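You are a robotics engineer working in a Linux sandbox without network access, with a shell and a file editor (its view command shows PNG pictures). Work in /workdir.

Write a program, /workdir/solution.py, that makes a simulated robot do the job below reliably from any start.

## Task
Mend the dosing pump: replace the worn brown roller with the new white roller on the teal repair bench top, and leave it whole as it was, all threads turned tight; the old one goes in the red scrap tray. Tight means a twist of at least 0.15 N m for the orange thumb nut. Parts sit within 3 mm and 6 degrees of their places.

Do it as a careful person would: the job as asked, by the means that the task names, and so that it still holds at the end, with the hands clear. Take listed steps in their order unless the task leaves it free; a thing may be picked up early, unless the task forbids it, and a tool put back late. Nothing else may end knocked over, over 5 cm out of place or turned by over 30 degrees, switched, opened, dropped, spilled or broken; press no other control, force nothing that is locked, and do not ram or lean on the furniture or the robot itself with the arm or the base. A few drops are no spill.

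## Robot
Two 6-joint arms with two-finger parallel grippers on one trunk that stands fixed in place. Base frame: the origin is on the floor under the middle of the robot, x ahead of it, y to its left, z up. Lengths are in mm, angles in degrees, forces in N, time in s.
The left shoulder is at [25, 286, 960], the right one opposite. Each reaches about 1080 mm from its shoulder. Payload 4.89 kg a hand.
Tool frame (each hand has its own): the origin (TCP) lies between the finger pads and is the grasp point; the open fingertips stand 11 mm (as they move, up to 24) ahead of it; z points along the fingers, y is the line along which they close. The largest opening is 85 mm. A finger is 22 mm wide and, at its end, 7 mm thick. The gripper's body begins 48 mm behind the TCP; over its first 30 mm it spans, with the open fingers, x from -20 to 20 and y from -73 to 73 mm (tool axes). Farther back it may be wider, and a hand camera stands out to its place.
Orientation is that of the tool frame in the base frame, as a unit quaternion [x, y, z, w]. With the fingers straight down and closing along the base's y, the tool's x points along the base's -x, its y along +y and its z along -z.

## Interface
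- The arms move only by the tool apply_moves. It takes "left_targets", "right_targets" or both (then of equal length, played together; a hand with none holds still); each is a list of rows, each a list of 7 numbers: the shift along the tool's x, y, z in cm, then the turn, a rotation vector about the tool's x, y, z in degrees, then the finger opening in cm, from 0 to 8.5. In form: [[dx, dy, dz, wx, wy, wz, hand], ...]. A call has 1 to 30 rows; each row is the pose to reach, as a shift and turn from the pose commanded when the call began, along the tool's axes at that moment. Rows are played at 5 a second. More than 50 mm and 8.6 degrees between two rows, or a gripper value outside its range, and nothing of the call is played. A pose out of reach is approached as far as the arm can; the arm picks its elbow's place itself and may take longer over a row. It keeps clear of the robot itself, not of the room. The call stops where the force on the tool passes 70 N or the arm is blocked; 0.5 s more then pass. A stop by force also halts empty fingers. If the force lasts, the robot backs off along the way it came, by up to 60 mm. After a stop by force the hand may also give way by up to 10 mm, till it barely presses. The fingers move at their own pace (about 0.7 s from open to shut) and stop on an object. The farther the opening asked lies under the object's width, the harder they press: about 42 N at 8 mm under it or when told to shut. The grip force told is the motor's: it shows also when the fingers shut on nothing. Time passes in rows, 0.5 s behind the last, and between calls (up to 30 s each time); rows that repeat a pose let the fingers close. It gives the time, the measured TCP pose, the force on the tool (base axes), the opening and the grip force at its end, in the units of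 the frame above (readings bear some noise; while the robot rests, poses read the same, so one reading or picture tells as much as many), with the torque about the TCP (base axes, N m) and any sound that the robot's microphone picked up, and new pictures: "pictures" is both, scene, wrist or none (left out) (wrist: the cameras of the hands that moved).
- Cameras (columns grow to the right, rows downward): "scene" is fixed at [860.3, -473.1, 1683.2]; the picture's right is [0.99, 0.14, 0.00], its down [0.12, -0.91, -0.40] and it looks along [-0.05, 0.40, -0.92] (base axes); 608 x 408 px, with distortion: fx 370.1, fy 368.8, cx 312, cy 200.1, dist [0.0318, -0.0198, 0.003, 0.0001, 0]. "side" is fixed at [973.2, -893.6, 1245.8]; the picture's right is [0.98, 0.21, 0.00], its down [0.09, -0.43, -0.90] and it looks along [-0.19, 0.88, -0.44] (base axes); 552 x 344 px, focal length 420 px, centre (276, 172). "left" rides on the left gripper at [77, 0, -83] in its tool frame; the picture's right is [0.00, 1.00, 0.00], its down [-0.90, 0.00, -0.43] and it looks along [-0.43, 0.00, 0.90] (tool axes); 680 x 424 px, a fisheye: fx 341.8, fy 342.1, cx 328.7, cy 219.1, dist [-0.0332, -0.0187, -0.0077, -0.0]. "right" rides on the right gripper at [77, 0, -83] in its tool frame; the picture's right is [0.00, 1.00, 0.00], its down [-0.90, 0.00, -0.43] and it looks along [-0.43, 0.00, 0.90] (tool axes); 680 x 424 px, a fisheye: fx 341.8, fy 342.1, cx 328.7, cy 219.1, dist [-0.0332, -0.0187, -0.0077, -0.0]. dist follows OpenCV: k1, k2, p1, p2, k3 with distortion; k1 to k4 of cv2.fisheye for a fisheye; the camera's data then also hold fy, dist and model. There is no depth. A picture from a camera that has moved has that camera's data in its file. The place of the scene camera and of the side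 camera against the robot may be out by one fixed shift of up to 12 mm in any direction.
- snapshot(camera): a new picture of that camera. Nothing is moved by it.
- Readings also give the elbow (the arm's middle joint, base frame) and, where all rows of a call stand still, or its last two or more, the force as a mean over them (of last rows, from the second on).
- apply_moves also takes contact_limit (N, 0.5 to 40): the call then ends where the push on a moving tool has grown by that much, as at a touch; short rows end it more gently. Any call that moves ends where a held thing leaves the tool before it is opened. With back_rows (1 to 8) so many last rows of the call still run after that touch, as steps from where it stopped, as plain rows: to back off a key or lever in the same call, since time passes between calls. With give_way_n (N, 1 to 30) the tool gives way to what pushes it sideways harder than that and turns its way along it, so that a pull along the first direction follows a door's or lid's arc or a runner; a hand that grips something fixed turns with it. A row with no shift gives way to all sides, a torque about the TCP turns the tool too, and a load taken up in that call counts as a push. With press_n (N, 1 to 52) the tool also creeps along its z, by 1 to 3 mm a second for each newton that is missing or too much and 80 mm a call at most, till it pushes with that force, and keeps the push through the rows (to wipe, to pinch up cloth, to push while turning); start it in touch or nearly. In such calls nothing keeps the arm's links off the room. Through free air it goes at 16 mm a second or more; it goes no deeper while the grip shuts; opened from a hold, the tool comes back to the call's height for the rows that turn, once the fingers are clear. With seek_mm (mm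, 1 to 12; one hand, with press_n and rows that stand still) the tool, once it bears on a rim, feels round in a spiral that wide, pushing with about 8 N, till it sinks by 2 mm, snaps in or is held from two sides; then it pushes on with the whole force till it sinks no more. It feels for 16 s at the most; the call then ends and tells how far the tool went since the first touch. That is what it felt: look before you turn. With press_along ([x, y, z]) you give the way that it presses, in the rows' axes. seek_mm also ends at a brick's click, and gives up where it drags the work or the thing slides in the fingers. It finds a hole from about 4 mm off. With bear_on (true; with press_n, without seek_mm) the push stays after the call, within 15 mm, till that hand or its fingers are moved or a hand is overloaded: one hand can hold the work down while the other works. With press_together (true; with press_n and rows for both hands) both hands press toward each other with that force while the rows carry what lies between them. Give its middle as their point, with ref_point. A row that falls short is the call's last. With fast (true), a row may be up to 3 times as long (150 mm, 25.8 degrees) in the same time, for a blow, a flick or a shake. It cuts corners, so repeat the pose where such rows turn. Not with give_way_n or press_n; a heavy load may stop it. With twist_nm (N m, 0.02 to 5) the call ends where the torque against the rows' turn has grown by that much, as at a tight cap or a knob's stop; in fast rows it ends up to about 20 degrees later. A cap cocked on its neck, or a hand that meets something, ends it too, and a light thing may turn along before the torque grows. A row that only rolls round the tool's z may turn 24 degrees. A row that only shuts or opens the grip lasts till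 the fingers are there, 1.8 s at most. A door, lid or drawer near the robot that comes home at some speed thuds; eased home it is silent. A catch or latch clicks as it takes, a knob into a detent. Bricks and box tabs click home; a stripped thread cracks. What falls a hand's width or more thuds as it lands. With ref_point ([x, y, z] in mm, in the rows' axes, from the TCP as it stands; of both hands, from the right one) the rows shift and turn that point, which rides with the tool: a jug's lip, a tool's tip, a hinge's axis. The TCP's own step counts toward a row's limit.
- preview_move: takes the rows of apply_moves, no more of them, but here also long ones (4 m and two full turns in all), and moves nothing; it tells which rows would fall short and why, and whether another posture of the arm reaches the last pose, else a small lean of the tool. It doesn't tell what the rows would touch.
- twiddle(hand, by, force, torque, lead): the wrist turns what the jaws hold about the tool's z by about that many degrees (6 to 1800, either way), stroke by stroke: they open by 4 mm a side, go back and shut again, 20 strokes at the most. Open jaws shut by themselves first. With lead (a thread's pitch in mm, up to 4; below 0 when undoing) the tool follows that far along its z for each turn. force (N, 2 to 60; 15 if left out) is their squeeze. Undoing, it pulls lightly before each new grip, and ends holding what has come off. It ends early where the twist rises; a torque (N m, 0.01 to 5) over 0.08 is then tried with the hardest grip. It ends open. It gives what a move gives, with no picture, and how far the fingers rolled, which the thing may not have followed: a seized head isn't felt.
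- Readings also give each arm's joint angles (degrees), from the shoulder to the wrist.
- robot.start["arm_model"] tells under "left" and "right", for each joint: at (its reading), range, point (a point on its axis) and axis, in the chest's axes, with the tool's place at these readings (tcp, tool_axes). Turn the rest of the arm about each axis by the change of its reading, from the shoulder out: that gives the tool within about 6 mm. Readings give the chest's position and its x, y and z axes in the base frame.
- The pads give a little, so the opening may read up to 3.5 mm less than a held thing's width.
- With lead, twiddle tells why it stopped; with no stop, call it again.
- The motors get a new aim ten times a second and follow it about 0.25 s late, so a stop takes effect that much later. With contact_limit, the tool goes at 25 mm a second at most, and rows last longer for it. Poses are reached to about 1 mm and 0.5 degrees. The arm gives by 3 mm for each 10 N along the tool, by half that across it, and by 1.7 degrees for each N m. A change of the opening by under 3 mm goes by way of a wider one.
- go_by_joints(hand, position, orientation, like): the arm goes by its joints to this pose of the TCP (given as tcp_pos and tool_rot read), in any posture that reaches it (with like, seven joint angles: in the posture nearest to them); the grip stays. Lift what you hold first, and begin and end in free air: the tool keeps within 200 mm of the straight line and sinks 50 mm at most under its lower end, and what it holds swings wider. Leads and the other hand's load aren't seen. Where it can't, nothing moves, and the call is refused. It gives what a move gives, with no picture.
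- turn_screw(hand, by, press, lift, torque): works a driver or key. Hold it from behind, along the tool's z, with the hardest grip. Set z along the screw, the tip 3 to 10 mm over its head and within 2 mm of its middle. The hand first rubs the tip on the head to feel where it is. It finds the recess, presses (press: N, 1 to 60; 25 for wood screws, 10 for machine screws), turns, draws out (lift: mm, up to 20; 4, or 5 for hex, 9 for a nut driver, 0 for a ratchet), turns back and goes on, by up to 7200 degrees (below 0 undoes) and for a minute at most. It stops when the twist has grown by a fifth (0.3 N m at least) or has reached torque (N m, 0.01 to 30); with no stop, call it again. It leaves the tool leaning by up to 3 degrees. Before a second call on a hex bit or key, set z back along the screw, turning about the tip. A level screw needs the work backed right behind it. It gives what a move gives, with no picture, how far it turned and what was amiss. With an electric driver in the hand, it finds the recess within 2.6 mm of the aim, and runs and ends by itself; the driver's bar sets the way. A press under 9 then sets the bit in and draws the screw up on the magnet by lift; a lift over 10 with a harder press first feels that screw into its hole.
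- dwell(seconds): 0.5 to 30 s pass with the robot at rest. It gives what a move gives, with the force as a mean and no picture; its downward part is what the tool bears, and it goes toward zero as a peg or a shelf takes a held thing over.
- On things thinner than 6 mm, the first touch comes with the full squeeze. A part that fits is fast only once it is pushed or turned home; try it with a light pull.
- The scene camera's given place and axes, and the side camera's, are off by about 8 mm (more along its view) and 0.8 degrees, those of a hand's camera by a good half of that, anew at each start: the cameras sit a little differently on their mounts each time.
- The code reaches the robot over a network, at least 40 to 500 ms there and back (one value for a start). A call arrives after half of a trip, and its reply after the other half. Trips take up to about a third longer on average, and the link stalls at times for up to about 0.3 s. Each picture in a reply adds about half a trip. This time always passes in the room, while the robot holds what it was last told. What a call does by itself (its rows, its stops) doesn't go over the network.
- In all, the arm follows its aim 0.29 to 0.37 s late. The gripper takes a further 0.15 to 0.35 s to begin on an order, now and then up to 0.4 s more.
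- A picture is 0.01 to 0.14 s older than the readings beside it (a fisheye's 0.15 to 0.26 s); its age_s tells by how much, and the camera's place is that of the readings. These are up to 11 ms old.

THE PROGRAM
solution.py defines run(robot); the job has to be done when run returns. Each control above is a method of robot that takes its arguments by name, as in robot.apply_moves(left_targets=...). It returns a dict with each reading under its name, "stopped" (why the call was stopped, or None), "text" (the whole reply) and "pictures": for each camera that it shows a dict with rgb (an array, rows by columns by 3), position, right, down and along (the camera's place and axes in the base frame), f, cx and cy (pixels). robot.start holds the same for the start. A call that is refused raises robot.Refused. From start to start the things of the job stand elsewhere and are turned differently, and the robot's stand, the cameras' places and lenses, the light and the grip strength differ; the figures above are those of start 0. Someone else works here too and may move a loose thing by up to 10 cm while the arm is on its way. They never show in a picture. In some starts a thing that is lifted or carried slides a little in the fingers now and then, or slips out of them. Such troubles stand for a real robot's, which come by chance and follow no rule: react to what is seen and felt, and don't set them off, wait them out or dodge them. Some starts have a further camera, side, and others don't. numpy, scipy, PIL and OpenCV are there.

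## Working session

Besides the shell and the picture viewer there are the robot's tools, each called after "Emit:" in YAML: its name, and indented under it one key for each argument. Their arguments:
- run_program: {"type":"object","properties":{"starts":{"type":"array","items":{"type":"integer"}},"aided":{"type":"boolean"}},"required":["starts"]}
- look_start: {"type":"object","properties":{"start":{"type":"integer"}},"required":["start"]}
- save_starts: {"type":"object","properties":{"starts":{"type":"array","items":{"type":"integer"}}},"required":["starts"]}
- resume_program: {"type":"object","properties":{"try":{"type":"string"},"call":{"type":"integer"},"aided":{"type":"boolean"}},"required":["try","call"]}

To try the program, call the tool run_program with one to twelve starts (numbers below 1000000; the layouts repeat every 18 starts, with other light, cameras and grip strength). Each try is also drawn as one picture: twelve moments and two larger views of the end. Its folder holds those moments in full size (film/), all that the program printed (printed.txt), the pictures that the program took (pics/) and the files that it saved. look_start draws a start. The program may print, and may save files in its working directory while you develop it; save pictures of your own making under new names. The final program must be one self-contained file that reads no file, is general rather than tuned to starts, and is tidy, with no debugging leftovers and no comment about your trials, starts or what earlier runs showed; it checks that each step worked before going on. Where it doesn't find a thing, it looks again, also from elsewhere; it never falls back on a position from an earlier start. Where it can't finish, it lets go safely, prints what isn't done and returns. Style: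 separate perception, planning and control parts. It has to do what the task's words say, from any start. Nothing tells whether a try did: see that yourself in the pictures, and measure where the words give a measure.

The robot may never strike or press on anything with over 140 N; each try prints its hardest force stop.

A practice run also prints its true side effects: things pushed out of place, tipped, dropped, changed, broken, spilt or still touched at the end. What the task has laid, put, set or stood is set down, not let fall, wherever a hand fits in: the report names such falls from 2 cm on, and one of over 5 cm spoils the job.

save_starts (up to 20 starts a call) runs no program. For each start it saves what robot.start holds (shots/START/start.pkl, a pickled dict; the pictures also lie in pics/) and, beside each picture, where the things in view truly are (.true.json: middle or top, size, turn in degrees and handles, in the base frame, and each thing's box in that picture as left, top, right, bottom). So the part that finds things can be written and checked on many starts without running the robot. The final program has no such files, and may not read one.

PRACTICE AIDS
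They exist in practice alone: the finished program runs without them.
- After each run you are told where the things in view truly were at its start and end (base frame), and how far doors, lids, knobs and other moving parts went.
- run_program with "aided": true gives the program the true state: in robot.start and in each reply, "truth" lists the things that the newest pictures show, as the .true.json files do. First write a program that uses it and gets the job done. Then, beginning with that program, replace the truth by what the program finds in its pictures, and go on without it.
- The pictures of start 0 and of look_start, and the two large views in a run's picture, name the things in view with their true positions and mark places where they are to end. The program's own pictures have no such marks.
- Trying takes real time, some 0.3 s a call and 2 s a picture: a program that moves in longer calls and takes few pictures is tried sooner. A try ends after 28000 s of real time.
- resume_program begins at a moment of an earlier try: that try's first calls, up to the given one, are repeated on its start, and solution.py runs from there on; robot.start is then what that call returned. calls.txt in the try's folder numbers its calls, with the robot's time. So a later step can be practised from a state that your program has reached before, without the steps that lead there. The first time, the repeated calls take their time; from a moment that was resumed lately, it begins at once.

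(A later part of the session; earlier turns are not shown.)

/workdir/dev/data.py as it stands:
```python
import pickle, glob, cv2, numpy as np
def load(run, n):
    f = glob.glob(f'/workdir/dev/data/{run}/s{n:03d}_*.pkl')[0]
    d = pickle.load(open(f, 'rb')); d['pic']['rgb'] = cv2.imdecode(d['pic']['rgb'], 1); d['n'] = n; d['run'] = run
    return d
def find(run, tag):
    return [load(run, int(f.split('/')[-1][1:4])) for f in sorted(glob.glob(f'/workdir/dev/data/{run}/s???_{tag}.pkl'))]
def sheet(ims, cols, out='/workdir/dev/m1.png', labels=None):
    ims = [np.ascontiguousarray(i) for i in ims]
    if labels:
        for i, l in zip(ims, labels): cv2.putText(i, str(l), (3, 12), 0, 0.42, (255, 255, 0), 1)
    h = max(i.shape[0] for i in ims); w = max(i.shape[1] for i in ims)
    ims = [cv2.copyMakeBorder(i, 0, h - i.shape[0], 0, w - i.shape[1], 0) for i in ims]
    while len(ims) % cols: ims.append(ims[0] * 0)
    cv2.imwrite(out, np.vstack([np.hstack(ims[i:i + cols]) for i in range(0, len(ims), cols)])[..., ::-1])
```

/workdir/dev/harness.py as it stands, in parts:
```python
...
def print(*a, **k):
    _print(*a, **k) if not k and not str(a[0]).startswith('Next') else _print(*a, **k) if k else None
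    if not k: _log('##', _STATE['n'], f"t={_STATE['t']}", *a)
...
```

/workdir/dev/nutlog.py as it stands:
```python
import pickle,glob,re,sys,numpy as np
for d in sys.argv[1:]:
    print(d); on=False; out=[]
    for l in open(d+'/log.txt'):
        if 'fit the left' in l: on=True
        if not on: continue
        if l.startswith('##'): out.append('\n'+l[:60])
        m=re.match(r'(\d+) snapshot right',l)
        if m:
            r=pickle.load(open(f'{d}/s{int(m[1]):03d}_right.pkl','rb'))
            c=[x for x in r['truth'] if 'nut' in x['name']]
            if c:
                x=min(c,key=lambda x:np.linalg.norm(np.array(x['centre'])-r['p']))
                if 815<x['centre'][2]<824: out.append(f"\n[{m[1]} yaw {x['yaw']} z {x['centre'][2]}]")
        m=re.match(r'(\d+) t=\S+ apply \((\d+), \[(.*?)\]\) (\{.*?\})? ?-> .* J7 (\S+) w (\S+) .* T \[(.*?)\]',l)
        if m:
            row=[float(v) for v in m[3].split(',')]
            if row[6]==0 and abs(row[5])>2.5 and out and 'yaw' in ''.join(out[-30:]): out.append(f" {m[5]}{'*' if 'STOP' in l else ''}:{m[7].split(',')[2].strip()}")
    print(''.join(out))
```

```bash
cd /workdir; python dev/nutlog.py runs/009_start4 runs/009_start0 | cut -c1-420; d=runs/009_start4; awk '/fit the left/{f=1} /fit the right/{f=0} f' $d/log.txt | cut -c1-210 | head -75
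```

```text
runs/009_start4

## 353 t=712.2 Next: fit the left thumb nut.

[427 yaw 145.0 z 823.0] 168.2:0.05
[435 yaw 168.0 z 822.0] -6.9*:-0.13
[442 yaw 12.0 z 822.0] 0.4:0.1 8.1:0.22 15.8:0.39 23.6:0.42 28.1:0.49 31.7:0.45 36.2:0.42 39.6:0.35 48.0:0.08 56.1:0.07 63.4:0.39 71.0:0.44
[503 yaw -22.0 z 822.0] -166.4*:-0.32
[509 yaw -22.0 z 822.0] -159.5:0.14 -151.8:0.43 -147.4:0.47
[530 yaw -23.0 z 822.0]
## 530 t=992.0 Next: fit the right thumb nut.
 -167.6:-0.35 167.8:0.05 168.2:0.03 167.9:0.03 168.1:0.01 168.3:0.02
[604 yaw 144.0 z 823.0] 168.3:0.02
[615 yaw 167.0 z 822.0] -10.1*:-0.09
[626 yaw 11.0 z 822.0] -4.2:0.19 3.9:0.32 11.6:0.35 18.1:0.35 23.8:0.48 28.5:0.44 34.5:0.36 42.8:0.23 50.9:0.07 58.1:0.41 63.4:0.46 70.3:0.24
[682 yaw -23.0 z 822.0] -164.1*:-0.49
[692 yaw -18.0 z 822.0] -158.6:0.46 -155.5:0.5
[708 yaw -21.0 z 822.0]
## 708 t=1276.9 The pump is mended.

runs/009_start0

## 332 t=596.4 Next: fit the left thumb nut.

[406 yaw 131.0 z 823.0] 168.1:0.01
[414 yaw 155.0 z 822.0] -14.9*:-0.21
[424 yaw -7.0 z 822.0] -8.5:0.24 -1.3:0.34 6.3:0.45 10.5:0.61 14.4:0.57 17.8:0.55 22.1:0.48 28.6:0.25 36.6:0.26 45.0:0.04 52.1:0.53 54.9:0.52
[480 yaw -38.0 z 822.0] -165.1*:-0.41
[487 yaw -38.0 z 822.0] -159.8:0.48 -156.8:0.53 -153.1:0.47 -148.0:0.37 -139.8:0.25 -131.2:-0.08 -124.2:0.57 -121.3:0.58 -118.3:0.52 -115.4:0.48 -109.7:0.4 -102.8:0.13
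[543 yaw -42.0 z 822.0] -161.2*:-0.42
[550 yaw -42.0 z 822.0] -155.0:0.47
[562 yaw -43.0 z 822.0]
## 562 t=891.9 Next: fit the right thumb nut.
 -167.6:-0.54 167.4:0.03 167.8:0.02 168.2:0.0 168.0:0.0 168.2:0.01
[631 yaw 139.0 z 823.0] 167.7:0.04
[642 yaw 163.0 z 822.0] -9.0*:0.03
[649 yaw 18.0 z 822.0] -4.0:0.08 3.8:0.19 11.7:0.21 19.0:0.28 26.0:0.48 29.0:0.48 31.9:0.47 34.8:0.51 37.8:0.61
[698 yaw -28.0 z 822.0]
## 698 t=1083.2 The pump is mended.

## 353 t=712.2 Next: fit the left thumb nut.
  > grasp left thumb nut 
  < grasp ([736.9, -186.6, 766.8], [0.0, 0.0, -1.0], 42) cpu 0.2
  > take left thumb nut [736.9, -186.6, 766.8] 42
354 t=716.1 apply (11, [12.96, -2.93, 6.19, 0.12, 0.02, -59.7, 4.2])  -> [738.5, -186.9, 794.9] J7 -6.9 w 42.3 F [1.1, 0.5, -1.2] T [-0.01, 0.03, 0.01] 
355 t=717.4 dwell  {'seconds': 0.5} -> [738.6, -187.0, 795.2] J7 -6.8 w 42.3 F [0.1, -0.4, -0.2] T [-0.02, -0.01, 0.03] 
356 snapshot right
  > confirm left thumb nut 
    match orange 1.0
  < confirm True cpu 0.1
      ~ left thumb nut err [0.1, 0.4, -0.1] yaw -0.0 tilt 0.0/0 | pump [850.7, -256.7, 739.4] -44.82 bias [-0.12, 0.28, -0.77]
357 t=719.8 apply (4, [0.13, 0.05, 1.87, 0.0, -0.0, 0.57, 4.2]) {'contact_limit': 6} -> [736.3, -187.1, 777.0] J7 -6.3 w 42.3 F [-1.2, 0.6, -0.9] T [0.04, 0.03, 0.03] 
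358 t=721.4 apply (3, [-0.1, -0.0, 0.65, 0.01, -0.11, -0.01, 4.2]) {'contact_limit': 6} -> [737.1, -186.5, 770.2] J7 -6.3 w 42.3 F [-0.6, 0.1, -0.4] T [0.0, -0.04, 0.0] 
359 t=722.7 apply (2, [-0.0, -0.04, 0.27, 0.01, -0.11, -0.01, 4.2]) {'contact_limit': 6} -> [737.3, -186.5, 767.4] J7 -6.3 w 42.3 F [-0.9, -0.6, 0.8] T [0.0, 0.01, 0.0] 
360 t=724.0 apply (2, [0.02, -0.04, -0.01, -0.06, 0.45, -0.01, 4.2]) {'contact_limit': 6} -> [737.5, -187.3, 767.3] J7 -6.4 w 42.3 F [-0.2, 0.2, 0.6] T [0.02, 0.01, -0.03] 
361 t=725.4 apply (2, [0.01, 0.05, -0.02, 0.01, -0.11, -0.01, 4.2]) {'contact_limit': 6} -> [737.2, -186.6, 767.3] J7 -6.3 w 42.3 F [0.5, -0.3, 0.4] T [0.0, -0.01, -0.02] 
362 t=727.5 apply (1, [0.0, 0.0, 0.0, 0.0, 0.0, 0.0, 0.0])  -> [737.3, -186.6, 767.2] J7 -6.3 w 25.7 F [-0.1, -0.9, -0.7] T [-0.01, 0.03, -0.03] 
363 t=728.8 dwell  {'seconds': 0.5} -> [737.3, -186.6, 767.3] J7 -6.3 w 25.7 F [-0.2, -0.4, 0.7] T [-0.02, 0.02, 0.0] 
364 snapshot right
  > confirm left thumb nut 
    match orange 1.0
  < confirm True cpu 0.1
  > lift 17
      ~ HELD left thumb nut err [0.2, -0.3, -1.1] yaw 0.0 tilt 0.0/1 | pump [850.7, -256.7, 739.4] -44.82 bias [-0.17, 0.31, -0.74]
365 t=731.4 apply (5, [0.0, 0.0, -1.7, 0.0, 0.0, 0.0, 0.0]) {'contact_limit': 8} -> [737.3, -187.2, 784.6] J7 -6.3 w 25.7 F [-0.7, 0.1, -0.8] T [0.0, 0.01, 0.02] 
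  > insert left thumb nut
366 t=732.7 dwell  {'seconds': 0.5} -> [737.3, -187.2, 784.4] J7 -6.3 w 25.7 F [-0.6, 0.3, 0.2] T [0.0, 0.01, 0.0] 
367 snapshot right
  > has_slid 
    match orange 1.0
    in_hand [-0.3, -0.0, 0.3] [0.0, -0.1, -0.0]
  < has_slid False cpu 0.1
      ~ HELD left thumb nut err [-0.8, 0.2, -1.0] yaw 0.0 tilt 0.0/1 | pump [850.7, -256.7, 739.4] -44.82 bias [-0.18, 0.34, -0.75]
368 t=736.6 apply (8, [-6.38, -4.79, -8.1, 0.06, 0.01, -30.71, 0.0])  -> [811.5, -216.9, 866.2] J7 -40.1 w 25.7 F [0.0, 0.2, 0.1] T [-0.01, 0.03, 0.03] 
369 t=738.0 dwell  {'seconds': 0.5} -> [811.4, -216.9, 865.8] J7 -40.1 w 25.7 F [-0.2, -0.5, -0.5] T [-0.04, 0.01, -0.01] 
370 snapshot right
  > track_pump 
  < track_pump True cpu 0.1
  > has_slid 
    match orange 1.0
    in_hand [-0.4, 0.0, 0.4] [-0.0, 0.1, 0.1]
  < has_slid False cpu 0.2
      ~ HELD left thumb nut err [-0.8, 0.4, -0.6] yaw -0.0 tilt 0.1/1 | pump [850.9, -256.6, 739.4] -44.82 bias [-0.18, 0.3, -0.78]
371 t=740.1 apply (1, [0.05, -0.04, 0.15, -0.03, -0.14, 0.1, 0.0]) {'contact_limit': 4} -> [811.5, -216.9, 864.7] J7 -40.1 w 25.7 F [-0.7, -0.5, 0.9] T [0.02, -0.01, 0.01] 
372 t=741.6 apply (3, [0.05, -0.03, 0.64, -0.03, -0.14, 0.1, 0.0]) {'contact_limit': 4} -> [810.4, -217.8, 858.0] J7 -40.2 w 25.7 F [-0.3, -0.4, 0.5] T [-0.02, 0.0, 0.03] 
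373 t=742.9 apply (2, [-0.09, -0.05, 0.27, -0.21, 0.28, 0.1, 0.0]) {'contact_limit': 4} -> [811.5, -217.5, 854.7] J7 -39.6 w 25.7 F [-0.1, -0.1, -0.4] T [-0.03, 0.02, 0.0] 
374 t=744.3 apply (2, [0.01, 0.01, -0.06, -0.03, -0.14, -0.41, 0.0]) {'contact_limit': 6} -> [811.5, -217.5, 856.0] J7 -40.1 w 25.7 F [-0.2, -0.1, 0.3] T [-0.03, -0.03, 0.01] 
375 t=746.6 apply (8, [-0.01, 0.0, 1.17, 0.0, 0.0, 0.0, 0.0]) {'contact_limit': 4} -> [811.0, -217.4, 847.5] J7 -40.1 w 25.7 F [-0.1, 0.3, 0.8] T [0.0, 0.02, 0.02] STOP stopped in row 7 (right hand): the force 
  < insert 0.1586890672546133 cpu 1.5
  > start_thread left thumb nut
376 t=748.7 apply (6, [-0.01, -0.0, 0.0, -0.0, -0.0, -127.9, 0.0])  -> [812.2, -217.3, 847.4] J7 -167.5 w 25.2 F [1.0, 0.9, 0.6] T [0.0, -0.04, -0.53] 
377 t=749.9 apply (1, [0.0, 0.0, 0.07, 0.0, 0.0, 0.0, 0.0])  -> [812.2, -217.3, 847.4] J7 -167.6 w 25.8 F [0.6, 1.7, -0.1] T [-0.05, -0.03, -0.4] 
378 t=753.8 apply (15, [-0.0, -0.0, 0.09, 0.0, 0.0, -24.4, 0.0]) {'twist_nm': 0.12} -> [812.1, -217.0, 846.3] J7 167.6 w 25.1 F [2.4, 2.4, 1.7] T [0.02, -0.13, 0.02] 
  > comes_off 5
379 t=755.4 apply (4, [0.0, -0.0, -0.5, 0.0, 0.0, 0.0, 0.0]) {'contact_limit': 4} -> [812.2, -217.1, 846.3] J7 167.8 w 25.1 F [0.2, 1.5, -0.3] T [0.03, 0.02, -0.01] STOP stopped in row 4 (right hand): the force
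  < comes_off False cpu 0.0
  > regrip left thumb nut 5.07 -168
380 t=756.9 apply (1, [0.0, 0.0, 0.0, 0.0, 0.0, 0.0, 3.6])  -> [812.3, -217.7, 846.6] J7 167.3 w 36.1 F [0.4, 1.0, 0.5] T [-0.01, 0.05, -0.02] 
381 t=760.9 apply (15, [0.0, 0.0, 0.0, 0.0, 0.0, 24.7, 3.6])  -> [811.6, -217.5, 846.5] J7 -168.0 w 36.1 F [-0.4, 0.5, -0.9] T [0.02, 0.02, 0.01] 
382 t=762.2 dwell  {'seconds': 0.5} -> [811.6, -217.5, 846.5] J7 -167.7 w 36.1 F [-0.4, 0.2, 0.7] T [0.01, -0.01, 0.01] 
383 snapshot right
  > track_pump 
  < track_pump True cpu 0.1
      ~ left thumb nut err [0.2, -0.2, -6.1] yaw 0.0 tilt 0.0/0 | pump [851.1, -256.9, 739.4] -44.56 bias [-0.22, 0.26, -0.83]
384 t=764.1 apply (2, [-0.02, 0.04, -0.02, 0.01, 0.11, -0.27, 3.6]) {'contact_limit': 6} -> [811.6, -217.5, 846.5] J7 -167.7 w 36.1 F [0.4, 0.7, 0.6] T [0.03, -0.02, 0.01] 
385 t=765.5 apply (2, [-0.02, 0.04, -0.02, 0.01, 0.11, -0.27, 3.6]) {'contact_limit': 6} -> [810.9, -219.0, 846.4] J7 -168.3 w 36.1 F [-0.5, 0.7, -0.6] T [0.01, 0.01, 0.0] 
386 t=766.8 apply (2, [0.04, -0.12, -0.03, 0.01, 0.11, 0.3, 3.6]) {'contact_limit': 6} -> [811.3, -217.5, 847.5] J7 -168.3 w 36.1 F [-0.2, 0.3, -0.4] T [0.01, 0.0, 0.01] 
387 t=768.1 apply (2, [0.01, 0.04, 0.08, -0.25, -0.33, 0.3, 3.6]) {'contact_limit': 6} -> [811.9, -218.4, 846.3] J7 -167.8 w 36.1 F [-0.1, -0.2, -0.2] T [-0.01, -0.02, 0.0] 
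388 t=769.4 apply (2, [-0.06, -0.05, -0.04, 0.01, 0.11, -0.27, 3.6]) {'contact_limit': 6} -> [811.4, -217.6, 846.3] J7 -167.7 w 36.1 F [-0.1, -0.3, 0.8] T [0.02, -0.02, 0.02] 
389 t=770.9 apply (1, [0.0, 0.0, 0.0, 0.0, 0.0, 0.0, 0.0])  -> [811.5, -217.4, 846.4] J7 -168.2 w 26.0 F [0.9, 0.1, 0.2] T [0.01, -0.01, -0.01] 
390 t=774.9 apply (15, [0.0, 0.0, 0.09, 0.0, 0.0, -23.8, 0.0]) {'twist_nm': 0.12} -> [811.4, -217.0, 845.6] J7 168.3 w 26.0 F [0.7, 0.1, 0.1] T [-0.01, 0.05, 0.02] 
  > regrip left thumb nut 4.13 -168
391 t=776.4 apply (1, [0.0, 0.0, 0.0, 0.0, 0.0, 0.0, 3.6])  -> [811.4, -217.0, 845.6] J7 168.3 w 36.0 F [-0.1, 0.5, -0.2] T [0.0, -0.01, -0.01] 
392 t=780.3 apply (15, [0.0, 0.0, 0.0, 0.0, 0.0, 23.7, 3.6])  -> [811.4, -216.8, 845.8] J7 -168.2 w 36.0 F [0.2, -0.7, -0.2] T [0.0, -0.02, -0.01] 
393 t=781.6 dwell  {'seconds': 0.5} -> [811.4, -216.9, 846.0] J7 -168.0 w 36.0 F [0.0, 0.5, 0.0] T [-0.01, 0.0, 0.02] 
```

```bash
cd /workdir; d=runs/009_start4; sed -n 149,176p $d/log.txt | cut -c1-220;  sed -n 307,595p $d/log.txt | cut -c1-200 | grep -v 'match\|dwell\|snapshot\|> track\|> confirm\|> has_s\|> grasp' | head -150
```

```text
  < track_pump True cpu 0.2
      ~ left thumb nut err [-0.1, -0.6, -7.1] yaw 0.0 tilt 0.0/0 | pump [850.7, -257.1, 739.4] -44.81 bias [-0.13, 0.09, -0.95]
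96 t=204.9 apply (2, [-0.02, 0.05, -0.02, -0.11, -0.02, 0.09, 3.6]) {'contact_limit': 6} -> [811.6, -218.3, 846.9] J7 167.9 w 35.9 F [0.6, 0.7, 0.2] T [0.01, 0.01, -0.01] 
97 t=206.2 apply (2, [-0.03, -0.07, -0.04, -0.11, -0.02, 0.09, 3.6]) {'contact_limit': 6} -> [811.2, -217.1, 848.1] J7 168.2 w 35.9 F [0.3, -0.4, -0.5] T [0.01, -0.02, -0.01] 
98 t=207.5 apply (2, [-0.03, 0.06, 0.08, 0.36, -0.06, -0.02, 3.6]) {'contact_limit': 6} -> [810.7, -218.4, 847.0] J7 167.9 w 35.9 F [0.0, -0.3, 0.1] T [-0.01, -0.01, -0.01] 
99 t=208.9 apply (2, [0.06, -0.05, -0.03, -0.11, -0.02, 0.09, 3.6]) {'contact_limit': 6} -> [811.6, -217.9, 846.8] J7 167.9 w 35.9 F [-0.2, -0.5, -0.1] T [0.01, 0.02, 0.01] 
100 t=210.2 apply (2, [-0.05, -0.03, -0.05, -0.11, -0.02, 0.09, 3.6]) {'contact_limit': 6} -> [810.7, -217.3, 847.7] J7 168.5 w 35.9 F [0.5, -0.8, 0.6] T [0.02, 0.01, 0.01] 
101 t=211.7 apply (1, [0.0, 0.0, 0.0, 0.0, 0.0, 0.0, 0.0])  -> [810.7, -217.3, 847.8] J7 168.5 w 25.7 F [-1.6, -0.4, 0.7] T [0.0, 0.0, -0.03] 
102 t=215.6 apply (15, [0.0, 0.0, -0.09, 0.0, 0.0, 23.5, 0.0])  -> [810.4, -217.4, 848.2] J7 -168.4 w 25.7 F [-0.5, -0.3, 0.2] T [0.02, 0.0, -0.02] 
  > comes_off 8
103 t=217.8 apply (6, [-0.0, 0.0, -0.8, 0.0, 0.0, 0.0, 0.0]) {'contact_limit': 4} -> [810.7, -217.2, 856.9] J7 -168.0 w 25.7 F [-0.5, 0.0, -0.4] T [-0.04, 0.04, -0.02] 
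  < comes_off True cpu 0.0
  > lift 5
104 t=219.1 apply (2, [0.0, 0.0, -0.5, 0.0, 0.0, 0.0, 0.0]) {'contact_limit': 8} -> [810.4, -217.4, 861.3] J7 -168.0 w 25.7 F [0.6, 0.2, 0.2] T [0.03, -0.03, 0.03] 
  > park
105 t=233.1 apply (26, [-7.55, -2.25, 7.1, 0.02, -0.16, 158.15, 0.0])  -> [738.8, -186.3, 790.6] J7 -7.0 w 25.7 F [0.7, 0.1, 0.4] T [-0.02, 0.0, -0.01] 
  > lower [737.9, -186.4, 767.3]
106 t=235.0 apply (5, [0.08, 0.01, 1.74, -0.21, -0.14, 0.09, 0.0]) {'contact_limit': 3} -> [737.4, -186.7, 773.3] J7 -7.3 w 25.7 F [0.3, 0.3, -0.1] T [-0.01, 0.04, -0.06] 
107 t=237.4 apply (9, [-0.06, -0.0, 1.01, 0.42, 0.29, 0.09, 0.0]) {'contact_limit': 2.5} -> [737.6, -186.7, 767.8] J7 -6.5 w 25.7 F [0.6, 0.9, -0.1] T [0.05, -0.01, -0.02] STOP stopped in row 8 (right hand): the force on
  > release
108 t=239.5 apply (1, [0.0, 0.0, 0.0, 0.0, 0.0, 0.0, 3.8])  -> [737.6, -186.8, 767.8] J7 -6.5 w 37.5 F [0.1, 0.4, -0.4] T [0.03, 0.02, -0.04] 
109 t=241.1 apply (3, [0.01, -0.01, -3.0, 0.0, 0.0, 0.0, 3.8])  -> [738.2, -185.7, 798.6] J7 -6.5 w 37.5 F [1.1, 0.1, 0.4] T [0.01, 0.05, 0.0] 
110 t=242.4 dwell  {'seconds': 0.5} -> [738.1, -185.7, 798.4] J7 -6.5 w 37.5 F [-0.1, -0.3, -0.5] T [-0.03, 0.02, 0.01] 
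111 snapshot right
  > confirm left thumb nut 
    match orange 1.0
  < confirm True cpu 0.1
## 111 t=242.4 Next: take off the right thumb nut.
## 201 t=413.2 Next: take off the cover.
  < grasp ([850.0, -257.1, 826.3], [0.0, -0.0, -1.0], 72) cpu 7.2
  > take cover [850.0, -257.1, 826.3] 72
      ~ right thumb nut err [-0.6, -0.4, -0.1] yaw -0.0 tilt 0.0/0 | pump [850.0, -257.1, 739.4] -44.81 bias [-0.25, 0.19, -0.9]
202 t=426.0 apply (17, [-11.0, 11.49, -5.9, -0.57, -0.04, 89.84, 7.2])  -> [851.2, -257.5, 855.4] J7 47.0 w 72.8 F [0.8, 0.3, 0.3] T [0.0, -0.03, 0.01] 
  < track_pump True cpu 0.1
      ~ cover err [-0.2, 0.2, -1.1] yaw 0.1 tilt 0.0/0; rotor disc err [-0.2, 0.2, -0.6] yaw 0.1 tilt 0.0/0 | pump [850.8, -256.8, 739.4] -44.91 bias [-0.23, 0.2, -0.89]
205 t=429.8 apply (4, [0.04, 0.05, 1.93, -0.51, -0.04, 0.13, 7.2]) {'contact_limit': 6} -> [850.8, -256.5, 836.2] J7 46.8 w 72.8 F [-0.8, 0.2, -0.1] T [0.0, 0.01, 0.0] 
206 t=431.4 apply (3, [-0.05, -0.02, 0.6, 0.23, -0.34, 0.13, 7.2]) {'contact_limit': 6} -> [852.1, -256.9, 829.6] J7 47.4 w 72.8 F [-0.3, -0.5, -0.5] T [-0.03, 0.0, 0.01] 
207 t=432.7 apply (2, [0.07, -0.08, 0.24, 0.04, 0.11, -0.38, 7.2]) {'contact_limit': 6} -> [851.0, -257.4, 827.7] J7 46.9 w 72.8 F [-0.6, -0.6, 0.1] T [-0.01, 0.01, -0.06] 
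208 t=434.0 apply (2, [0.03, 0.04, 0.05, 0.04, 0.11, 0.13, 7.2]) {'contact_limit': 6} -> [851.1, -257.4, 827.7] J7 46.9 w 72.8 F [-0.6, 0.0, 1.0] T [-0.01, -0.01, -0.01] 
209 t=435.4 apply (2, [0.04, 0.03, 0.05, 0.04, 0.11, 0.13, 7.2]) {'contact_limit': 6} -> [850.5, -256.4, 826.6] J7 47.0 w 72.8 F [0.1, 0.1, 0.1] T [-0.01, 0.01, 0.0] 
210 t=436.7 apply (2, [-0.08, -0.0, -0.06, 0.04, 0.11, 0.13, 7.2]) {'contact_limit': 6} -> [851.1, -257.1, 827.1] J7 47.3 w 72.8 F [0.0, 0.0, 0.1] T [-0.01, 0.0, -0.04] 
211 t=438.0 apply (2, [0.01, 0.01, -0.01, 0.23, -0.34, -0.38, 7.2]) {'contact_limit': 6} -> [851.1, -256.6, 827.4] J7 47.0 w 72.8 F [-0.2, -0.1, -0.4] T [-0.01, -0.03, 0.01] 
212 t=439.3 apply (2, [-0.02, -0.03, 0.02, -0.55, -0.14, 0.13, 7.2]) {'contact_limit': 6} -> [851.1, -256.6, 827.3] J7 46.9 w 72.8 F [0.5, 0.1, 0.6] T [0.03, 0.0, -0.01] 
213 t=441.7 apply (1, [0.0, 0.0, 0.0, 0.0, 0.0, 0.0, 0.0])  -> [851.2, -256.7, 827.1] J7 46.9 w 56.0 F [-0.4, -0.5, -0.5] T [0.03, 0.01, 0.0] 
  > lift 26
214 t=444.0 apply (7, [-0.01, 0.0, -2.6, 0.0, 0.0, 0.0, 0.0]) {'contact_limit': 8} -> [851.1, -256.8, 853.0] J7 47.0 w 56.0 F [0.0, -0.1, -0.9] T [0.01, -0.01, -0.01] 
  > park
215 t=455.2 apply (11, [-0.99, -14.03, 6.87, 0.09, 0.01, 0.13, 0.0])  -> [759.7, -363.7, 784.1] J7 38.4 w 56.0 F [0.4, 0.1, -1.1] T [-0.02, -0.03, -0.02] 
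  > lower [759.3, -363.3, 761.3]
216 t=457.1 apply (5, [0.03, 0.01, 1.69, 0.09, 0.01, 0.13, 0.0]) {'contact_limit': 3} -> [759.6, -362.8, 766.6] J7 38.8 w 56.0 F [0.0, 0.4, -0.8] T [0.01, 0.03, -0.02] 
217 t=459.6 apply (8, [-0.04, -0.05, 0.94, 0.09, 0.01, -0.12, 0.0]) {'contact_limit': 2.5} -> [759.5, -363.6, 761.7] J7 38.9 w 56.0 F [0.8, -0.4, 0.1] T [-0.02, -0.01, -0.02] STOP stopped in row 8 (ri
  > release
218 t=461.1 apply (1, [0.0, 0.0, 0.0, 0.0, 0.0, 0.0, 6.8])  -> [759.4, -363.6, 761.8] J7 38.5 w 68.4 F [-0.2, 0.1, -0.3] T [0.02, 0.0, -0.01] 
219 t=462.6 apply (3, [-0.01, 0.0, -3.0, 0.0, 0.0, 0.0, 6.8])  -> [760.2, -363.4, 791.3] J7 38.5 w 68.4 F [0.4, 0.3, 0.4] T [-0.01, -0.03, -0.06] 
  < confirm True cpu 0.1
## 221 t=463.9 Next: take off the rotor disc.
      ~ cover err [-0.0, 0.0, -0.1] yaw 0.1 tilt 0.0/0 | pump [850.8, -256.8, 739.4] -44.91 bias [-0.21, 0.17, -0.91]
222 t=469.3 apply (14, [1.01, 13.97, -7.79, -0.1, 0.23, -89.87, 8.5])  -> [850.7, -256.4, 869.1] J7 -42.9 w 85.2 F [-0.2, -0.4, -1.0] T [0.02, 0.0, -0.03] 
  < track_pump True cpu 0.1
  < grasp ([850.7, -256.6, 830.9], [0.0, 0.0, -1.0], 33) cpu 7.3
  > take rotor disc [850.7, -256.6, 830.9] 33
      ~ rotor disc err [-0.3, 0.4, -0.6] yaw 0.0 tilt 0.0/0 | pump [850.7, -256.6, 739.4] -44.9 bias [-0.17, 0.18, -0.96]
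225 t=481.2 apply (1, [-0.0, -0.01, 0.93, 0.19, -0.17, -0.12, 3.3])  -> [851.0, -256.7, 860.1] J7 -42.8 w 33.6 F [0.2, 0.6, -0.1] T [-0.01, 0.0, 0.0] 
  < track_pump True cpu 0.1
      ~ rotor disc err [-0.4, 0.5, -0.6] yaw 0.1 tilt 0.0/0 | pump [850.6, -256.5, 739.4] -44.89 bias [-0.2, 0.2, -0.92]
228 t=484.8 apply (4, [0.02, 0.01, 1.93, 0.11, 0.04, -0.14, 3.3]) {'contact_limit': 6} -> [851.3, -257.8, 840.7] J7 -42.9 w 33.6 F [-0.6, -0.6, -0.6] T [0.01, 0.01, 0.02] 
229 t=486.1 apply (2, [-0.04, 0.11, 0.59, 0.11, 0.04, -0.14, 3.3]) {'contact_limit': 6} -> [850.8, -256.7, 835.1] J7 -42.7 w 33.6 F [1.5, -0.2, -0.3] T [0.05, -0.02, 0.03] 
230 t=487.5 apply (2, [0.0, 0.0, 0.33, -0.27, -0.24, -0.14, 3.3]) {'contact_limit': 6} -> [850.6, -256.7, 831.0] J7 -43.4 w 33.6 F [0.8, -0.3, 0.0] T [0.01, 0.04, -0.02] 
231 t=488.8 apply (2, [-0.01, -0.02, -0.08, -0.13, 0.32, 0.33, 3.3]) {'contact_limit': 6} -> [850.4, -256.6, 832.1] J7 -42.8 w 33.6 F [0.0, -1.0, 0.1] T [-0.01, -0.02, 0.01] 
232 t=490.1 apply (2, [-0.02, -0.04, 0.03, 0.19, -0.17, -0.14, 3.3]) {'contact_limit': 6} -> [850.8, -256.4, 832.3] J7 -43.4 w 33.6 F [-0.5, 0.4, 0.2] T [0.0, 0.0, 0.01] 
233 t=491.4 apply (2, [0.03, -0.02, 0.05, 0.02, 0.26, 0.33, 3.3]) {'contact_limit': 6} -> [851.0, -256.5, 831.2] J7 -42.6 w 33.6 F [0.0, -0.8, 0.4] T [0.0, 0.03, 0.02] 
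234 t=492.7 apply (2, [0.03, -0.0, -0.06, -0.34, -0.39, -0.14, 3.3]) {'contact_limit': 6} -> [851.3, -257.4, 832.6] J7 -43.0 w 33.6 F [0.0, -0.4, -0.3] T [0.01, -0.03, 0.0] 
235 t=494.1 apply (2, [-0.01, 0.08, 0.08, 0.08, 0.41, -0.14, 3.3]) {'contact_limit': 6} -> [850.0, -256.7, 831.6] J7 -42.9 w 33.6 F [-1.2, -0.3, 0.6] T [0.02, 0.01, -0.01] 
236 t=495.8 apply (1, [0.0, 0.0, 0.0, 0.0, 0.0, 0.0, 0.0])  -> [850.0, -256.6, 831.7] J7 -42.7 w 17.9 F [0.3, 0.3, 0.7] T [0.01, 0.0, -0.02] 
  > lift 11
237 t=497.3 apply (3, [0.01, -0.0, -1.1, 0.0, 0.0, 0.0, 0.0]) {'contact_limit': 8} -> [849.8, -256.5, 842.0] J7 -42.7 w 17.9 F [-0.1, -0.1, -0.4] T [0.02, 0.01, 0.01] 
  > park
238 t=508.4 apply (13, [12.51, 11.34, 4.76, -0.12, 0.0, -0.19, 0.0])  -> [681.6, -266.0, 795.6] J7 -43.6 w 17.9 F [0.6, -0.4, 0.0] T [-0.05, 0.06, 0.01] 
  > lower [680.9, -264.6, 771.8]
239 t=510.3 apply (5, [-0.06, 0.11, 1.78, 0.43, -0.14, 0.28, 0.0]) {'contact_limit': 3} -> [681.2, -263.8, 777.7] J7 -42.8 w 17.9 F [-0.4, 0.5, -0.5] T [0.0, 0.03, 0.03] 
240 t=512.4 apply (9, [0.07, -0.06, 0.99, -0.27, 0.06, -0.19, 0.0]) {'contact_limit': 2.5} -> [681.3, -264.9, 772.7] J7 -42.9 w 17.9 F [-0.3, 0.5, -0.3] T [-0.03, -0.01, 0.02] STOP stopped in row 6 (r
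  > release
241 t=514.0 apply (1, [0.0, 0.0, 0.0, 0.0, 0.0, 0.0, 2.9])  -> [681.3, -264.9, 772.7] J7 -42.9 w 28.2 F [-0.4, -0.3, 0.5] T [0.02, -0.02, 0.06] 
242 t=515.5 apply (3, [0.01, -0.01, -3.0, 0.0, 0.0, 0.0, 2.9])  -> [681.3, -264.9, 802.0] J7 -42.9 w 28.2 F [0.0, 0.7, 0.3] T [-0.02, -0.01, -0.01] 
  < confirm True cpu 0.1
## 244 t=516.8 Next: put the worn roller in the scrap tray.
      ~ rotor disc err [-1.1, 0.1, -0.6] yaw -0.1 tilt 0.0/0 | pump [850.6, -256.5, 739.4] -44.89 bias [-0.21, 0.24, -0.87]
245 t=521.8 apply (8, [-12.54, -11.4, -6.74, -0.17, -0.19, -0.19, 8.5])  -> [850.1, -256.2, 870.2] J7 -43.3 w 85.0 F [0.7, 0.2, -0.2] T [-0.01, 0.04, -0.03] 
  < track_pump True cpu 0.1
  < grasp ([835.6, -271.6, 809.0], [-0.26, -0.27, -0.93], 35.5) cpu 1.8
  > take worn roller [835.6, -271.6, 809.0] 35.5
      ~ worn roller err [0.2, 0.1, -0.5] yaw -0.0 tilt 0.0/0 | pump [850.5, -256.6, 739.4] -44.88 bias [-0.26, 0.25, -0.86]
248 t=533.5 apply (27, [1.83, -0.06, 1.14, 25.95, 5.36, 154.52, 3.55])  -> [838.0, -268.9, 858.3] J7 117.6 w 35.7 F [-1.4, -0.9, 0.0] T [-0.03, -0.03, 0.01] 
249 t=535.6 apply (6, [0.28, 0.17, 2.05, 0.81, -2.92, 23.86, 3.55])  -> [835.6, -272.8, 838.6] J7 142.6 w 35.7 F [-0.6, -0.1, -0.4] T [0.01, 0.01, -0.02] 
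  < track_pump True cpu 0.1
      ~ worn roller err [-0.0, -0.2, -0.5] yaw 0.0 tilt 0.0/0 | pump [850.3, -256.9, 739.4] -44.9 bias [-0.23, 0.19, -0.84]
252 t=539.3 apply (4, [0.79, -0.05, 1.79, -0.13, 0.18, -0.15, 3.55]) {'contact_limit': 6} -> [835.5, -271.8, 819.0] J7 142.0 w 35.7 F [0.4, 0.7, 1.0] T [0.01, 0.0, 0.0] 
253 t=540.8 apply (3, [0.21, 0.02, 0.58, 0.22, -0.2, 0.15, 3.55]) {'contact_limit': 6} -> [835.7, -271.8, 812.4] J7 142.6 w 35.7 F [-0.1, 0.1, 0.7] T [0.03, 0.0, -0.02] 
254 t=542.1 apply (2, [0.07, 0.01, 0.25, -0.34, 0.35, -0.22, 3.55]) {'contact_limit': 6} -> [835.5, -271.8, 810.7] J7 142.0 w 35.7 F [0.1, -0.4, 0.2] T [0.03, 0.03, -0.02] 
255 t=543.9 apply (1, [0.0, 0.0, 0.0, 0.0, 0.0, 0.0, 0.0])  -> [835.6, -271.9, 810.7] J7 142.0 w 20.1 F [0.6, 1.1, -0.3] T [0.0, -0.01, 0.01] 
  > lift 37
256 t=546.8 apply (10, [-1.37, 0.0, -3.44, 0.0, 0.0, 0.0, 0.0]) {'contact_limit': 8} -> [835.6, -271.9, 846.3] J7 142.0 w 20.1 F [0.8, 0.5, -0.7] T [-0.01, -0.01, 0.0] 
257 t=554.0 apply (27, [5.55, 20.2, 0.66, -45.64, 4.05, -118.52, 0.0])  -> [1013.9, -379.7, 820.9] J7 2.4 w 20.1 F [-0.2, 0.3, 0.0] T [0.0, -0.03, 0.01] 
258 t=555.7 apply (4, [-1.26, -0.59, 0.76, -1.29, -2.13, -10.22, 0.0])  -> [1027.3, -387.5, 817.6] J7 -8.7 w 20.1 F [-0.8, 0.7, -0.1] T [-0.01, 0.01, 0.02] 
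  > find_tray 
  < find_tray True cpu 0.3
  > lower [1027.2, -387.2, 780.9]
      ~ HELD worn roller err [-0.1, 0.5, -0.6] yaw 0.0 tilt 0.2/0 | pump [850.3, -256.9, 739.4] -44.9 bias [-0.2, 0.18, -0.87]
261 t=560.5 apply (8, [1.13, 0.02, 2.87, -0.01, -0.13, 0.29, 0.0]) {'contact_limit': 3} -> [1027.0, -386.8, 786.5] J7 -8.6 w 20.1 F [0.0, -0.4, 0.3] T [0.02, 0.01, 0.0] 
262 t=562.9 apply (9, [0.33, -0.06, 0.92, -0.01, -0.13, 0.29, 0.0]) {'contact_limit': 2.5} -> [1027.2, -386.8, 781.7] J7 -8.1 w 20.1 F [0.6, 0.2, 0.2] T [0.0, 0.01, -0.01] STOP stopped in row 8 (right
  > release
263 t=564.8 apply (1, [0.0, 0.0, 0.0, 0.0, 0.0, 0.0, 2.95])  -> [1027.3, -387.0, 781.9] J7 -8.1 w 29.4 F [-0.6, -0.5, -0.2] T [0.01, 0.01, -0.02] 
264 t=566.3 apply (3, [-1.11, 0.01, -2.79, 0.0, 0.0, 0.0, 2.95])  -> [1027.2, -387.1, 811.5] J7 -8.1 w 29.4 F [-1.2, -0.4, -0.1] T [0.02, 0.0, -0.02] 
  > find_tray 
  < find_tray True cpu 0.3
## 266 t=567.6 Next: fit the white roller.
  < grasp ([673.5, -107.0, 773.4], [0.0, 0.0, -1.0], 35.5) cpu 0.2
  > take white roller [673.5, -107.0, 773.4] 35.5
      ~ worn roller err [-0.2, 0.3, -0.5] yaw -0.0 tilt 0.2/0 | pump [850.3, -256.9, 739.4] -44.9 bias [-0.17, 0.19, -0.84]
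267 t=574.4 apply (19, [32.32, 29.14, -11.88, -8.12, 20.78, -42.7, 3.55])  -> [673.3, -106.8, 803.6] J7 -29.4 w 35.5 F [0.2, -0.5, -0.4] T [0.01, -0.01, -0.04] 
  < confirm True cpu 0.1
      ~ white roller err [-0.5, 0.0, -0.5] yaw -0.0 tilt 0.0/0 | pump [850.3, -256.9, 739.4] -44.9 bias [-0.18, 0.22, -0.84]
270 t=578.3 apply (5, [0.02, -0.03, 2.03, -0.13, 0.32, 1.06, 3.55]) {'contact_limit': 6} -> [673.6, -106.9, 782.9] J7 -28.3 w 35.5 F [-0.1, -0.2, 0.2] T [-0.03, 0.0, 0.02] 
271 t=579.6 apply (2, [0.01, -0.02, 0.57, 0.09, -0.21, -0.07, 3.55]) {'contact_limit': 6} -> [673.8, -107.8, 777.0] J7 -28.4 w 35.5 F [-0.3, -0.5, 0.2] T [0.02, -0.01, -0.03] 
272 t=580.9 apply (2, [-0.03, 0.05, 0.28, 0.19, -0.17, -0.07, 3.55]) {'contact_limit': 6} -> [673.9, -106.3, 773.9] J7 -28.3 w 35.5 F [0.1, 0.4, 0.2] T [-0.04, 0.01, 0.03] 
273 t=582.3 apply (2, [0.08, -0.05, -0.03, 0.02, 0.26, -0.07, 3.55]) {'contact_limit': 6} -> [673.6, -107.6, 773.9] J7 -28.4 w 35.5 F [0.5, 0.8, 0.1] T [-0.01, -0.01, -0.03] 
274 t=583.6 apply (2, [-0.03, 0.03, -0.03, 0.02, 0.26, -0.07, 3.55]) {'contact_limit': 6} -> [673.5, -107.6, 774.0] J7 -28.4 w 35.5 F [0.2, 0.3, 0.0] T [0.04, 0.02, 0.02] 
275 t=584.9 apply (2, [-0.04, 0.02, -0.02, 0.19, -0.17, -0.07, 3.55]) {'contact_limit': 6} -> [674.0, -106.4, 775.0] J7 -28.1 w 35.5 F [-0.4, -0.2, 0.0] T [-0.02, -0.01, 0.03] 
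276 t=586.2 apply (2, [0.08, -0.03, 0.08, -0.51, 0.04, -0.07, 3.55]) {'contact_limit': 6} -> [673.6, -107.6, 773.8] J7 -28.9 w 35.5 F [0.5, -0.3, -0.2] T [-0.04, 0.0, -0.01] 
277 t=587.5 apply (2, [-0.03, 0.03, -0.04, 0.19, -0.17, 0.44, 3.55]) {'contact_limit': 6} -> [673.7, -107.6, 773.8] J7 -28.4 w 35.5 F [-0.6, 0.0, 0.2] T [-0.01, -0.02, 0.0] 
278 t=589.2 apply (1, [0.0, 0.0, 0.0, 0.0, 0.0, 0.0, 0.0])  -> [674.4, -107.3, 775.1] J7 -28.4 w 18.7 F [0.4, 0.0, 0.0] T [-0.01, 0.0, 0.02] 
  < confirm True cpu 0.1
  > lift 37
      ~ HELD white roller err [-0.3, 0.4, -0.5] yaw 0.0 tilt 0.0/0 | pump [850.3, -256.9, 739.4] -44.9 bias [-0.16, 0.22, -0.87]
281 t=594.1 apply (10, [-0.02, 0.0, -3.7, 0.0, 0.0, 0.0, 0.0]) {'contact_limit': 8} -> [673.7, -106.9, 811.7] J7 -28.3 w 18.7 F [-0.4, 0.6, -0.1] T [0.0, 0.03, 0.04] 
  > insert white roller
    in_hand [0.1, 0.0, -0.1] [0.0, 0.1, 0.1]
  < has_slid False cpu 0.1
      ~ HELD white roller err [-0.0, -0.1, -0.9] yaw 0.0 tilt 0.0/0 | pump [850.3, -256.9, 739.4] -44.9 bias [-0.16, 0.29, -0.79]
284 t=600.9 apply (15, [-0.46, -23.12, -4.05, -0.0, 0.0, -1.0, 0.0])  -> [837.5, -270.6, 851.3] J7 -43.7 w 18.7 F [0.1, -0.4, 0.0] T [0.01, 0.0, -0.01] 
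  < track_pump True cpu 0.1
      ~ HELD white roller err [-0.3, 0.3, -1.1] yaw 0.0 tilt 0.0/0 | pump [850.2, -256.6, 739.4] -44.84 bias [-0.22, 0.31, -0.8]
287 t=604.7 apply (3, [-0.07, 0.03, 0.64, -0.0, 0.0, -0.34, 0.0]) {'contact_limit': 4} -> [838.1, -269.3, 845.3] J7 -44.1 w 18.7 F [-0.4, 0.6, 0.1] T [0.0, 0.03, 0.0] 
288 t=606.0 apply (2, [0.07, -0.0, 0.33, 0.13, -0.32, 0.17, 0.0]) {'contact_limit': 4} -> [837.3, -269.7, 842.0] J7 -44.2 w 18.7 F [1.0, -0.8, -0.2] T [0.01, 0.0, -0.01] 
289 t=607.3 apply (2, [-0.02, -0.03, -0.0, -0.05, 0.11, 0.17, 0.0]) {'contact_limit': 6} -> [837.2, -269.7, 842.0] J7 -44.2 w 18.7 F [0.1, 0.1, 0.3] T [-0.04, 0.0, 0.0] 
290 t=608.6 apply (2, [-0.03, -0.04, -0.0, -0.05, 0.11, 0.17, 0.0]) {'contact_limit': 6} -> [838.3, -270.1, 842.2] J7 -43.7 w 18.7 F [0.8, -0.5, 0.7] T [-0.01, -0.01, -0.03] 
291 t=609.9 apply (2, [0.02, 0.07, 0.02, -0.0, 0.0, -0.34, 0.0]) {'contact_limit': 6} -> [837.4, -269.7, 841.9] J7 -44.2 w 18.7 F [-1.1, 0.7, 0.7] T [0.01, 0.02, 0.0] 
292 t=616.0 apply (25, [0.02, 0.0, 3.69, 0.0, 0.0, 0.0, 0.0]) {'contact_limit': 4} -> [837.5, -269.9, 808.1] J7 -44.2 w 18.7 F [-0.1, -1.0, 0.8] T [-0.03, -0.02, 0.02] STOP stopped in row 25 (right ha
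  < insert 0.07106522963510997 cpu 1.5
  > release
293 t=617.6 apply (1, [0.0, 0.0, 0.0, 0.0, 0.0, 0.0, 2.85])  -> [837.5, -270.0, 808.1] J7 -44.2 w 27.9 F [0.1, 0.7, 0.1] T [0.02, 0.01, 0.03] 
294 t=619.1 apply (3, [-0.02, -0.0, -3.0, 0.0, 0.0, 0.0, 2.85])  -> [837.6, -270.0, 838.3] J7 -44.2 w 27.9 F [-0.1, 0.7, -0.8] T [0.02, 0.04, 0.0] 
## 294 t=619.1 Next: fit the rotor disc.
  < grasp ([680.9, -264.9, 771.9], [0.0, 0.0, -1.0], 33) cpu 0.2
  > take rotor disc [680.9, -264.9, 771.9] 33
295 t=622.4 apply (8, [10.7, 11.46, 3.69, -0.03, 0.36, 0.43, 3.3])  -> [680.9, -264.1, 801.2] J7 -42.8 w 33.2 F [0.4, 0.5, -0.7] T [-0.02, 0.0, 0.01] 
  < confirm True cpu 0.1
      ~ rotor disc err [-1.0, 0.2, -0.6] yaw -0.1 tilt 0.0/0 | pump [850.2, -256.6, 739.4] -44.84 bias [-0.19, 0.36, -0.78]
298 t=626.0 apply (4, [0.06, -0.1, 1.95, 0.15, -0.06, -0.09, 3.3]) {'contact_limit': 6} -> [682.3, -265.7, 782.1] J7 -43.0 w 33.2 F [-0.4, -0.6, 0.0] T [-0.01, 0.02, -0.04] 
299 t=627.5 apply (3, [0.04, 0.11, 0.64, 0.15, -0.06, -0.09, 3.3]) {'contact_limit': 6} -> [679.9, -265.8, 775.3] J7 -42.8 w 33.2 F [0.1, 0.2, -0.3] T [0.02, 0.03, -0.02] 
300 t=628.8 apply (2, [-0.14, -0.05, 0.26, -0.23, -0.34, -0.09, 3.3]) {'contact_limit': 6} -> [681.8, -264.8, 773.2] J7 -42.9 w 33.2 F [1.1, 0.3, 0.5] T [-0.01, -0.02, -0.03] 
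301 t=630.2 apply (2, [0.07, 0.01, 0.05, 0.02, 0.26, -0.04, 3.3]) {'contact_limit': 6} -> [680.9, -265.1, 771.9] J7 -42.9 w 33.2 F [0.1, 0.1, 0.2] T [0.01, -0.01, 0.03] 
302 t=631.5 apply (2, [-0.02, -0.03, -0.08, -0.03, 0.36, -0.09, 3.3]) {'contact_limit': 6} -> [681.0, -265.0, 773.1] J7 -43.4 w 33.2 F [-0.3, -0.5, 0.1] T [0.01, -0.01, -0.01] 
303 t=632.9 apply (2, [-0.0, -0.03, 0.04, 0.19, -0.17, 0.42, 3.3]) {'contact_limit': 6} -> [681.2, -265.5, 771.9] J7 -42.7 w 33.2 F [0.6, -0.3, 1.0] T [-0.03, 0.03, 0.03] 
304 t=634.2 apply (2, [-0.03, 0.02, -0.08, -0.27, -0.24, -0.09, 3.3]) {'contact_limit': 6} -> [681.3, -265.7, 773.1] J7 -42.9 w 33.2 F [0.8, 0.3, 0.0] T [0.01, -0.01, -0.01] 
305 t=635.5 apply (2, [-0.03, 0.04, 0.04, 0.19, -0.17, -0.09, 3.3]) {'contact_limit': 6} -> [681.7, -264.2, 773.1] J7 -42.9 w 33.2 F [-0.1, -0.4, -0.9] T [-0.04, -0.04, 0.01] 
306 t=637.0 apply (1, [0.0, 0.0, 0.0, 0.0, 0.0, 0.0, 0.0])  -> [681.8, -264.2, 773.3] J7 -42.9 w 17.8 F [-0.5, 0.9, 0.5] T [-0.02, 0.0, 0.01] 
  < confirm True cpu 0.1
  > lift 11
      ~ HELD rotor disc err [-0.2, -0.7, -0.6] yaw 0.3 tilt 0.0/0 | pump [850.2, -256.6, 739.4] -44.84 bias [-0.18, 0.39, -0.77]
309 t=640.5 apply (3, [-0.01, -0.0, -1.1, 0.0, 0.0, 0.0, 0.0]) {'contact_limit': 8} -> [681.9, -264.6, 784.2] J7 -42.9 w 17.8 F [-0.2, 0.6, -0.4] T [-0.02, -0.01, -0.03] 
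  > insert rotor disc
    in_hand [-0.3, 0.2, 1.8] [-0.0, -3.3, -0.9]
  < has_slid False cpu 0.2
      ~ HELD rotor disc err [-1.0, -0.0, -0.6] yaw 0.3 tilt 0.0/0 | pump [850.2, -256.6, 739.4] -44.84 bias [-0.15, 0.38, -0.78]
312 t=646.9 apply (13, [-12.65, -11.32, -6.52, 0.0, 0.0, 0.14, 0.0])  -> [850.5, -255.4, 849.8] J7 -42.6 w 17.8 F [0.6, 0.3, 0.0] T [0.01, 0.01, 0.0] 
  < track_pump True cpu 0.1
    in_hand [0.0, 0.2, 1.3] [0.0, -2.7, 0.4]
```

```bash
cd /workdir/dev; for s in 0 4 8 15; do mkdir -p data/r9_$s; cp ../runs/009_start$s/s*.pkl ../runs/009_start$s/log.txt data/r9_$s/; done; du -sh data; grep -n 'snapshot\|^##' data/r9_4/log.txt | sed -n '30,60p' | tr '\n' ';' | cut -c1-1500; python - <<'E'
from data import *
ims=[load('r9_4',n)['pic']['rgb'][::-1,::-1] for n in (204,224,247,286,314,346) if glob.glob(f'data/r9_4/s{n:03d}_*')]
print(len(ims)); sheet(ims,2)
E
```

```text
360M	data
303:201 snapshot right;307:## 201 t=413.2 Next: take off the cover.;314:204 snapshot right;338:221 snapshot right;342:## 221 t=463.9 Next: take off the rotor disc.;346:224 snapshot right;356:227 snapshot right;380:244 snapshot right;384:## 244 t=516.8 Next: put the worn roller in the scrap tray.;388:247 snapshot right;398:251 snapshot right;411:260 snapshot right;423:266 snapshot right;427:## 266 t=567.6 Next: fit the white roller.;434:269 snapshot right;449:280 snapshot right;458:283 snapshot right;466:286 snapshot right;480:## 294 t=619.1 Next: fit the rotor disc.;486:297 snapshot right;501:308 snapshot right;510:311 snapshot right;518:314 snapshot right;540:326 snapshot right;544:## 326 t=665.8 Next: fit the cover.;551:329 snapshot right;562:336 snapshot right;571:339 snapshot right;579:342 snapshot right;596:## 353 t=712.2 Next: fit the left thumb nut.;602:356 snapshot right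;
5
```

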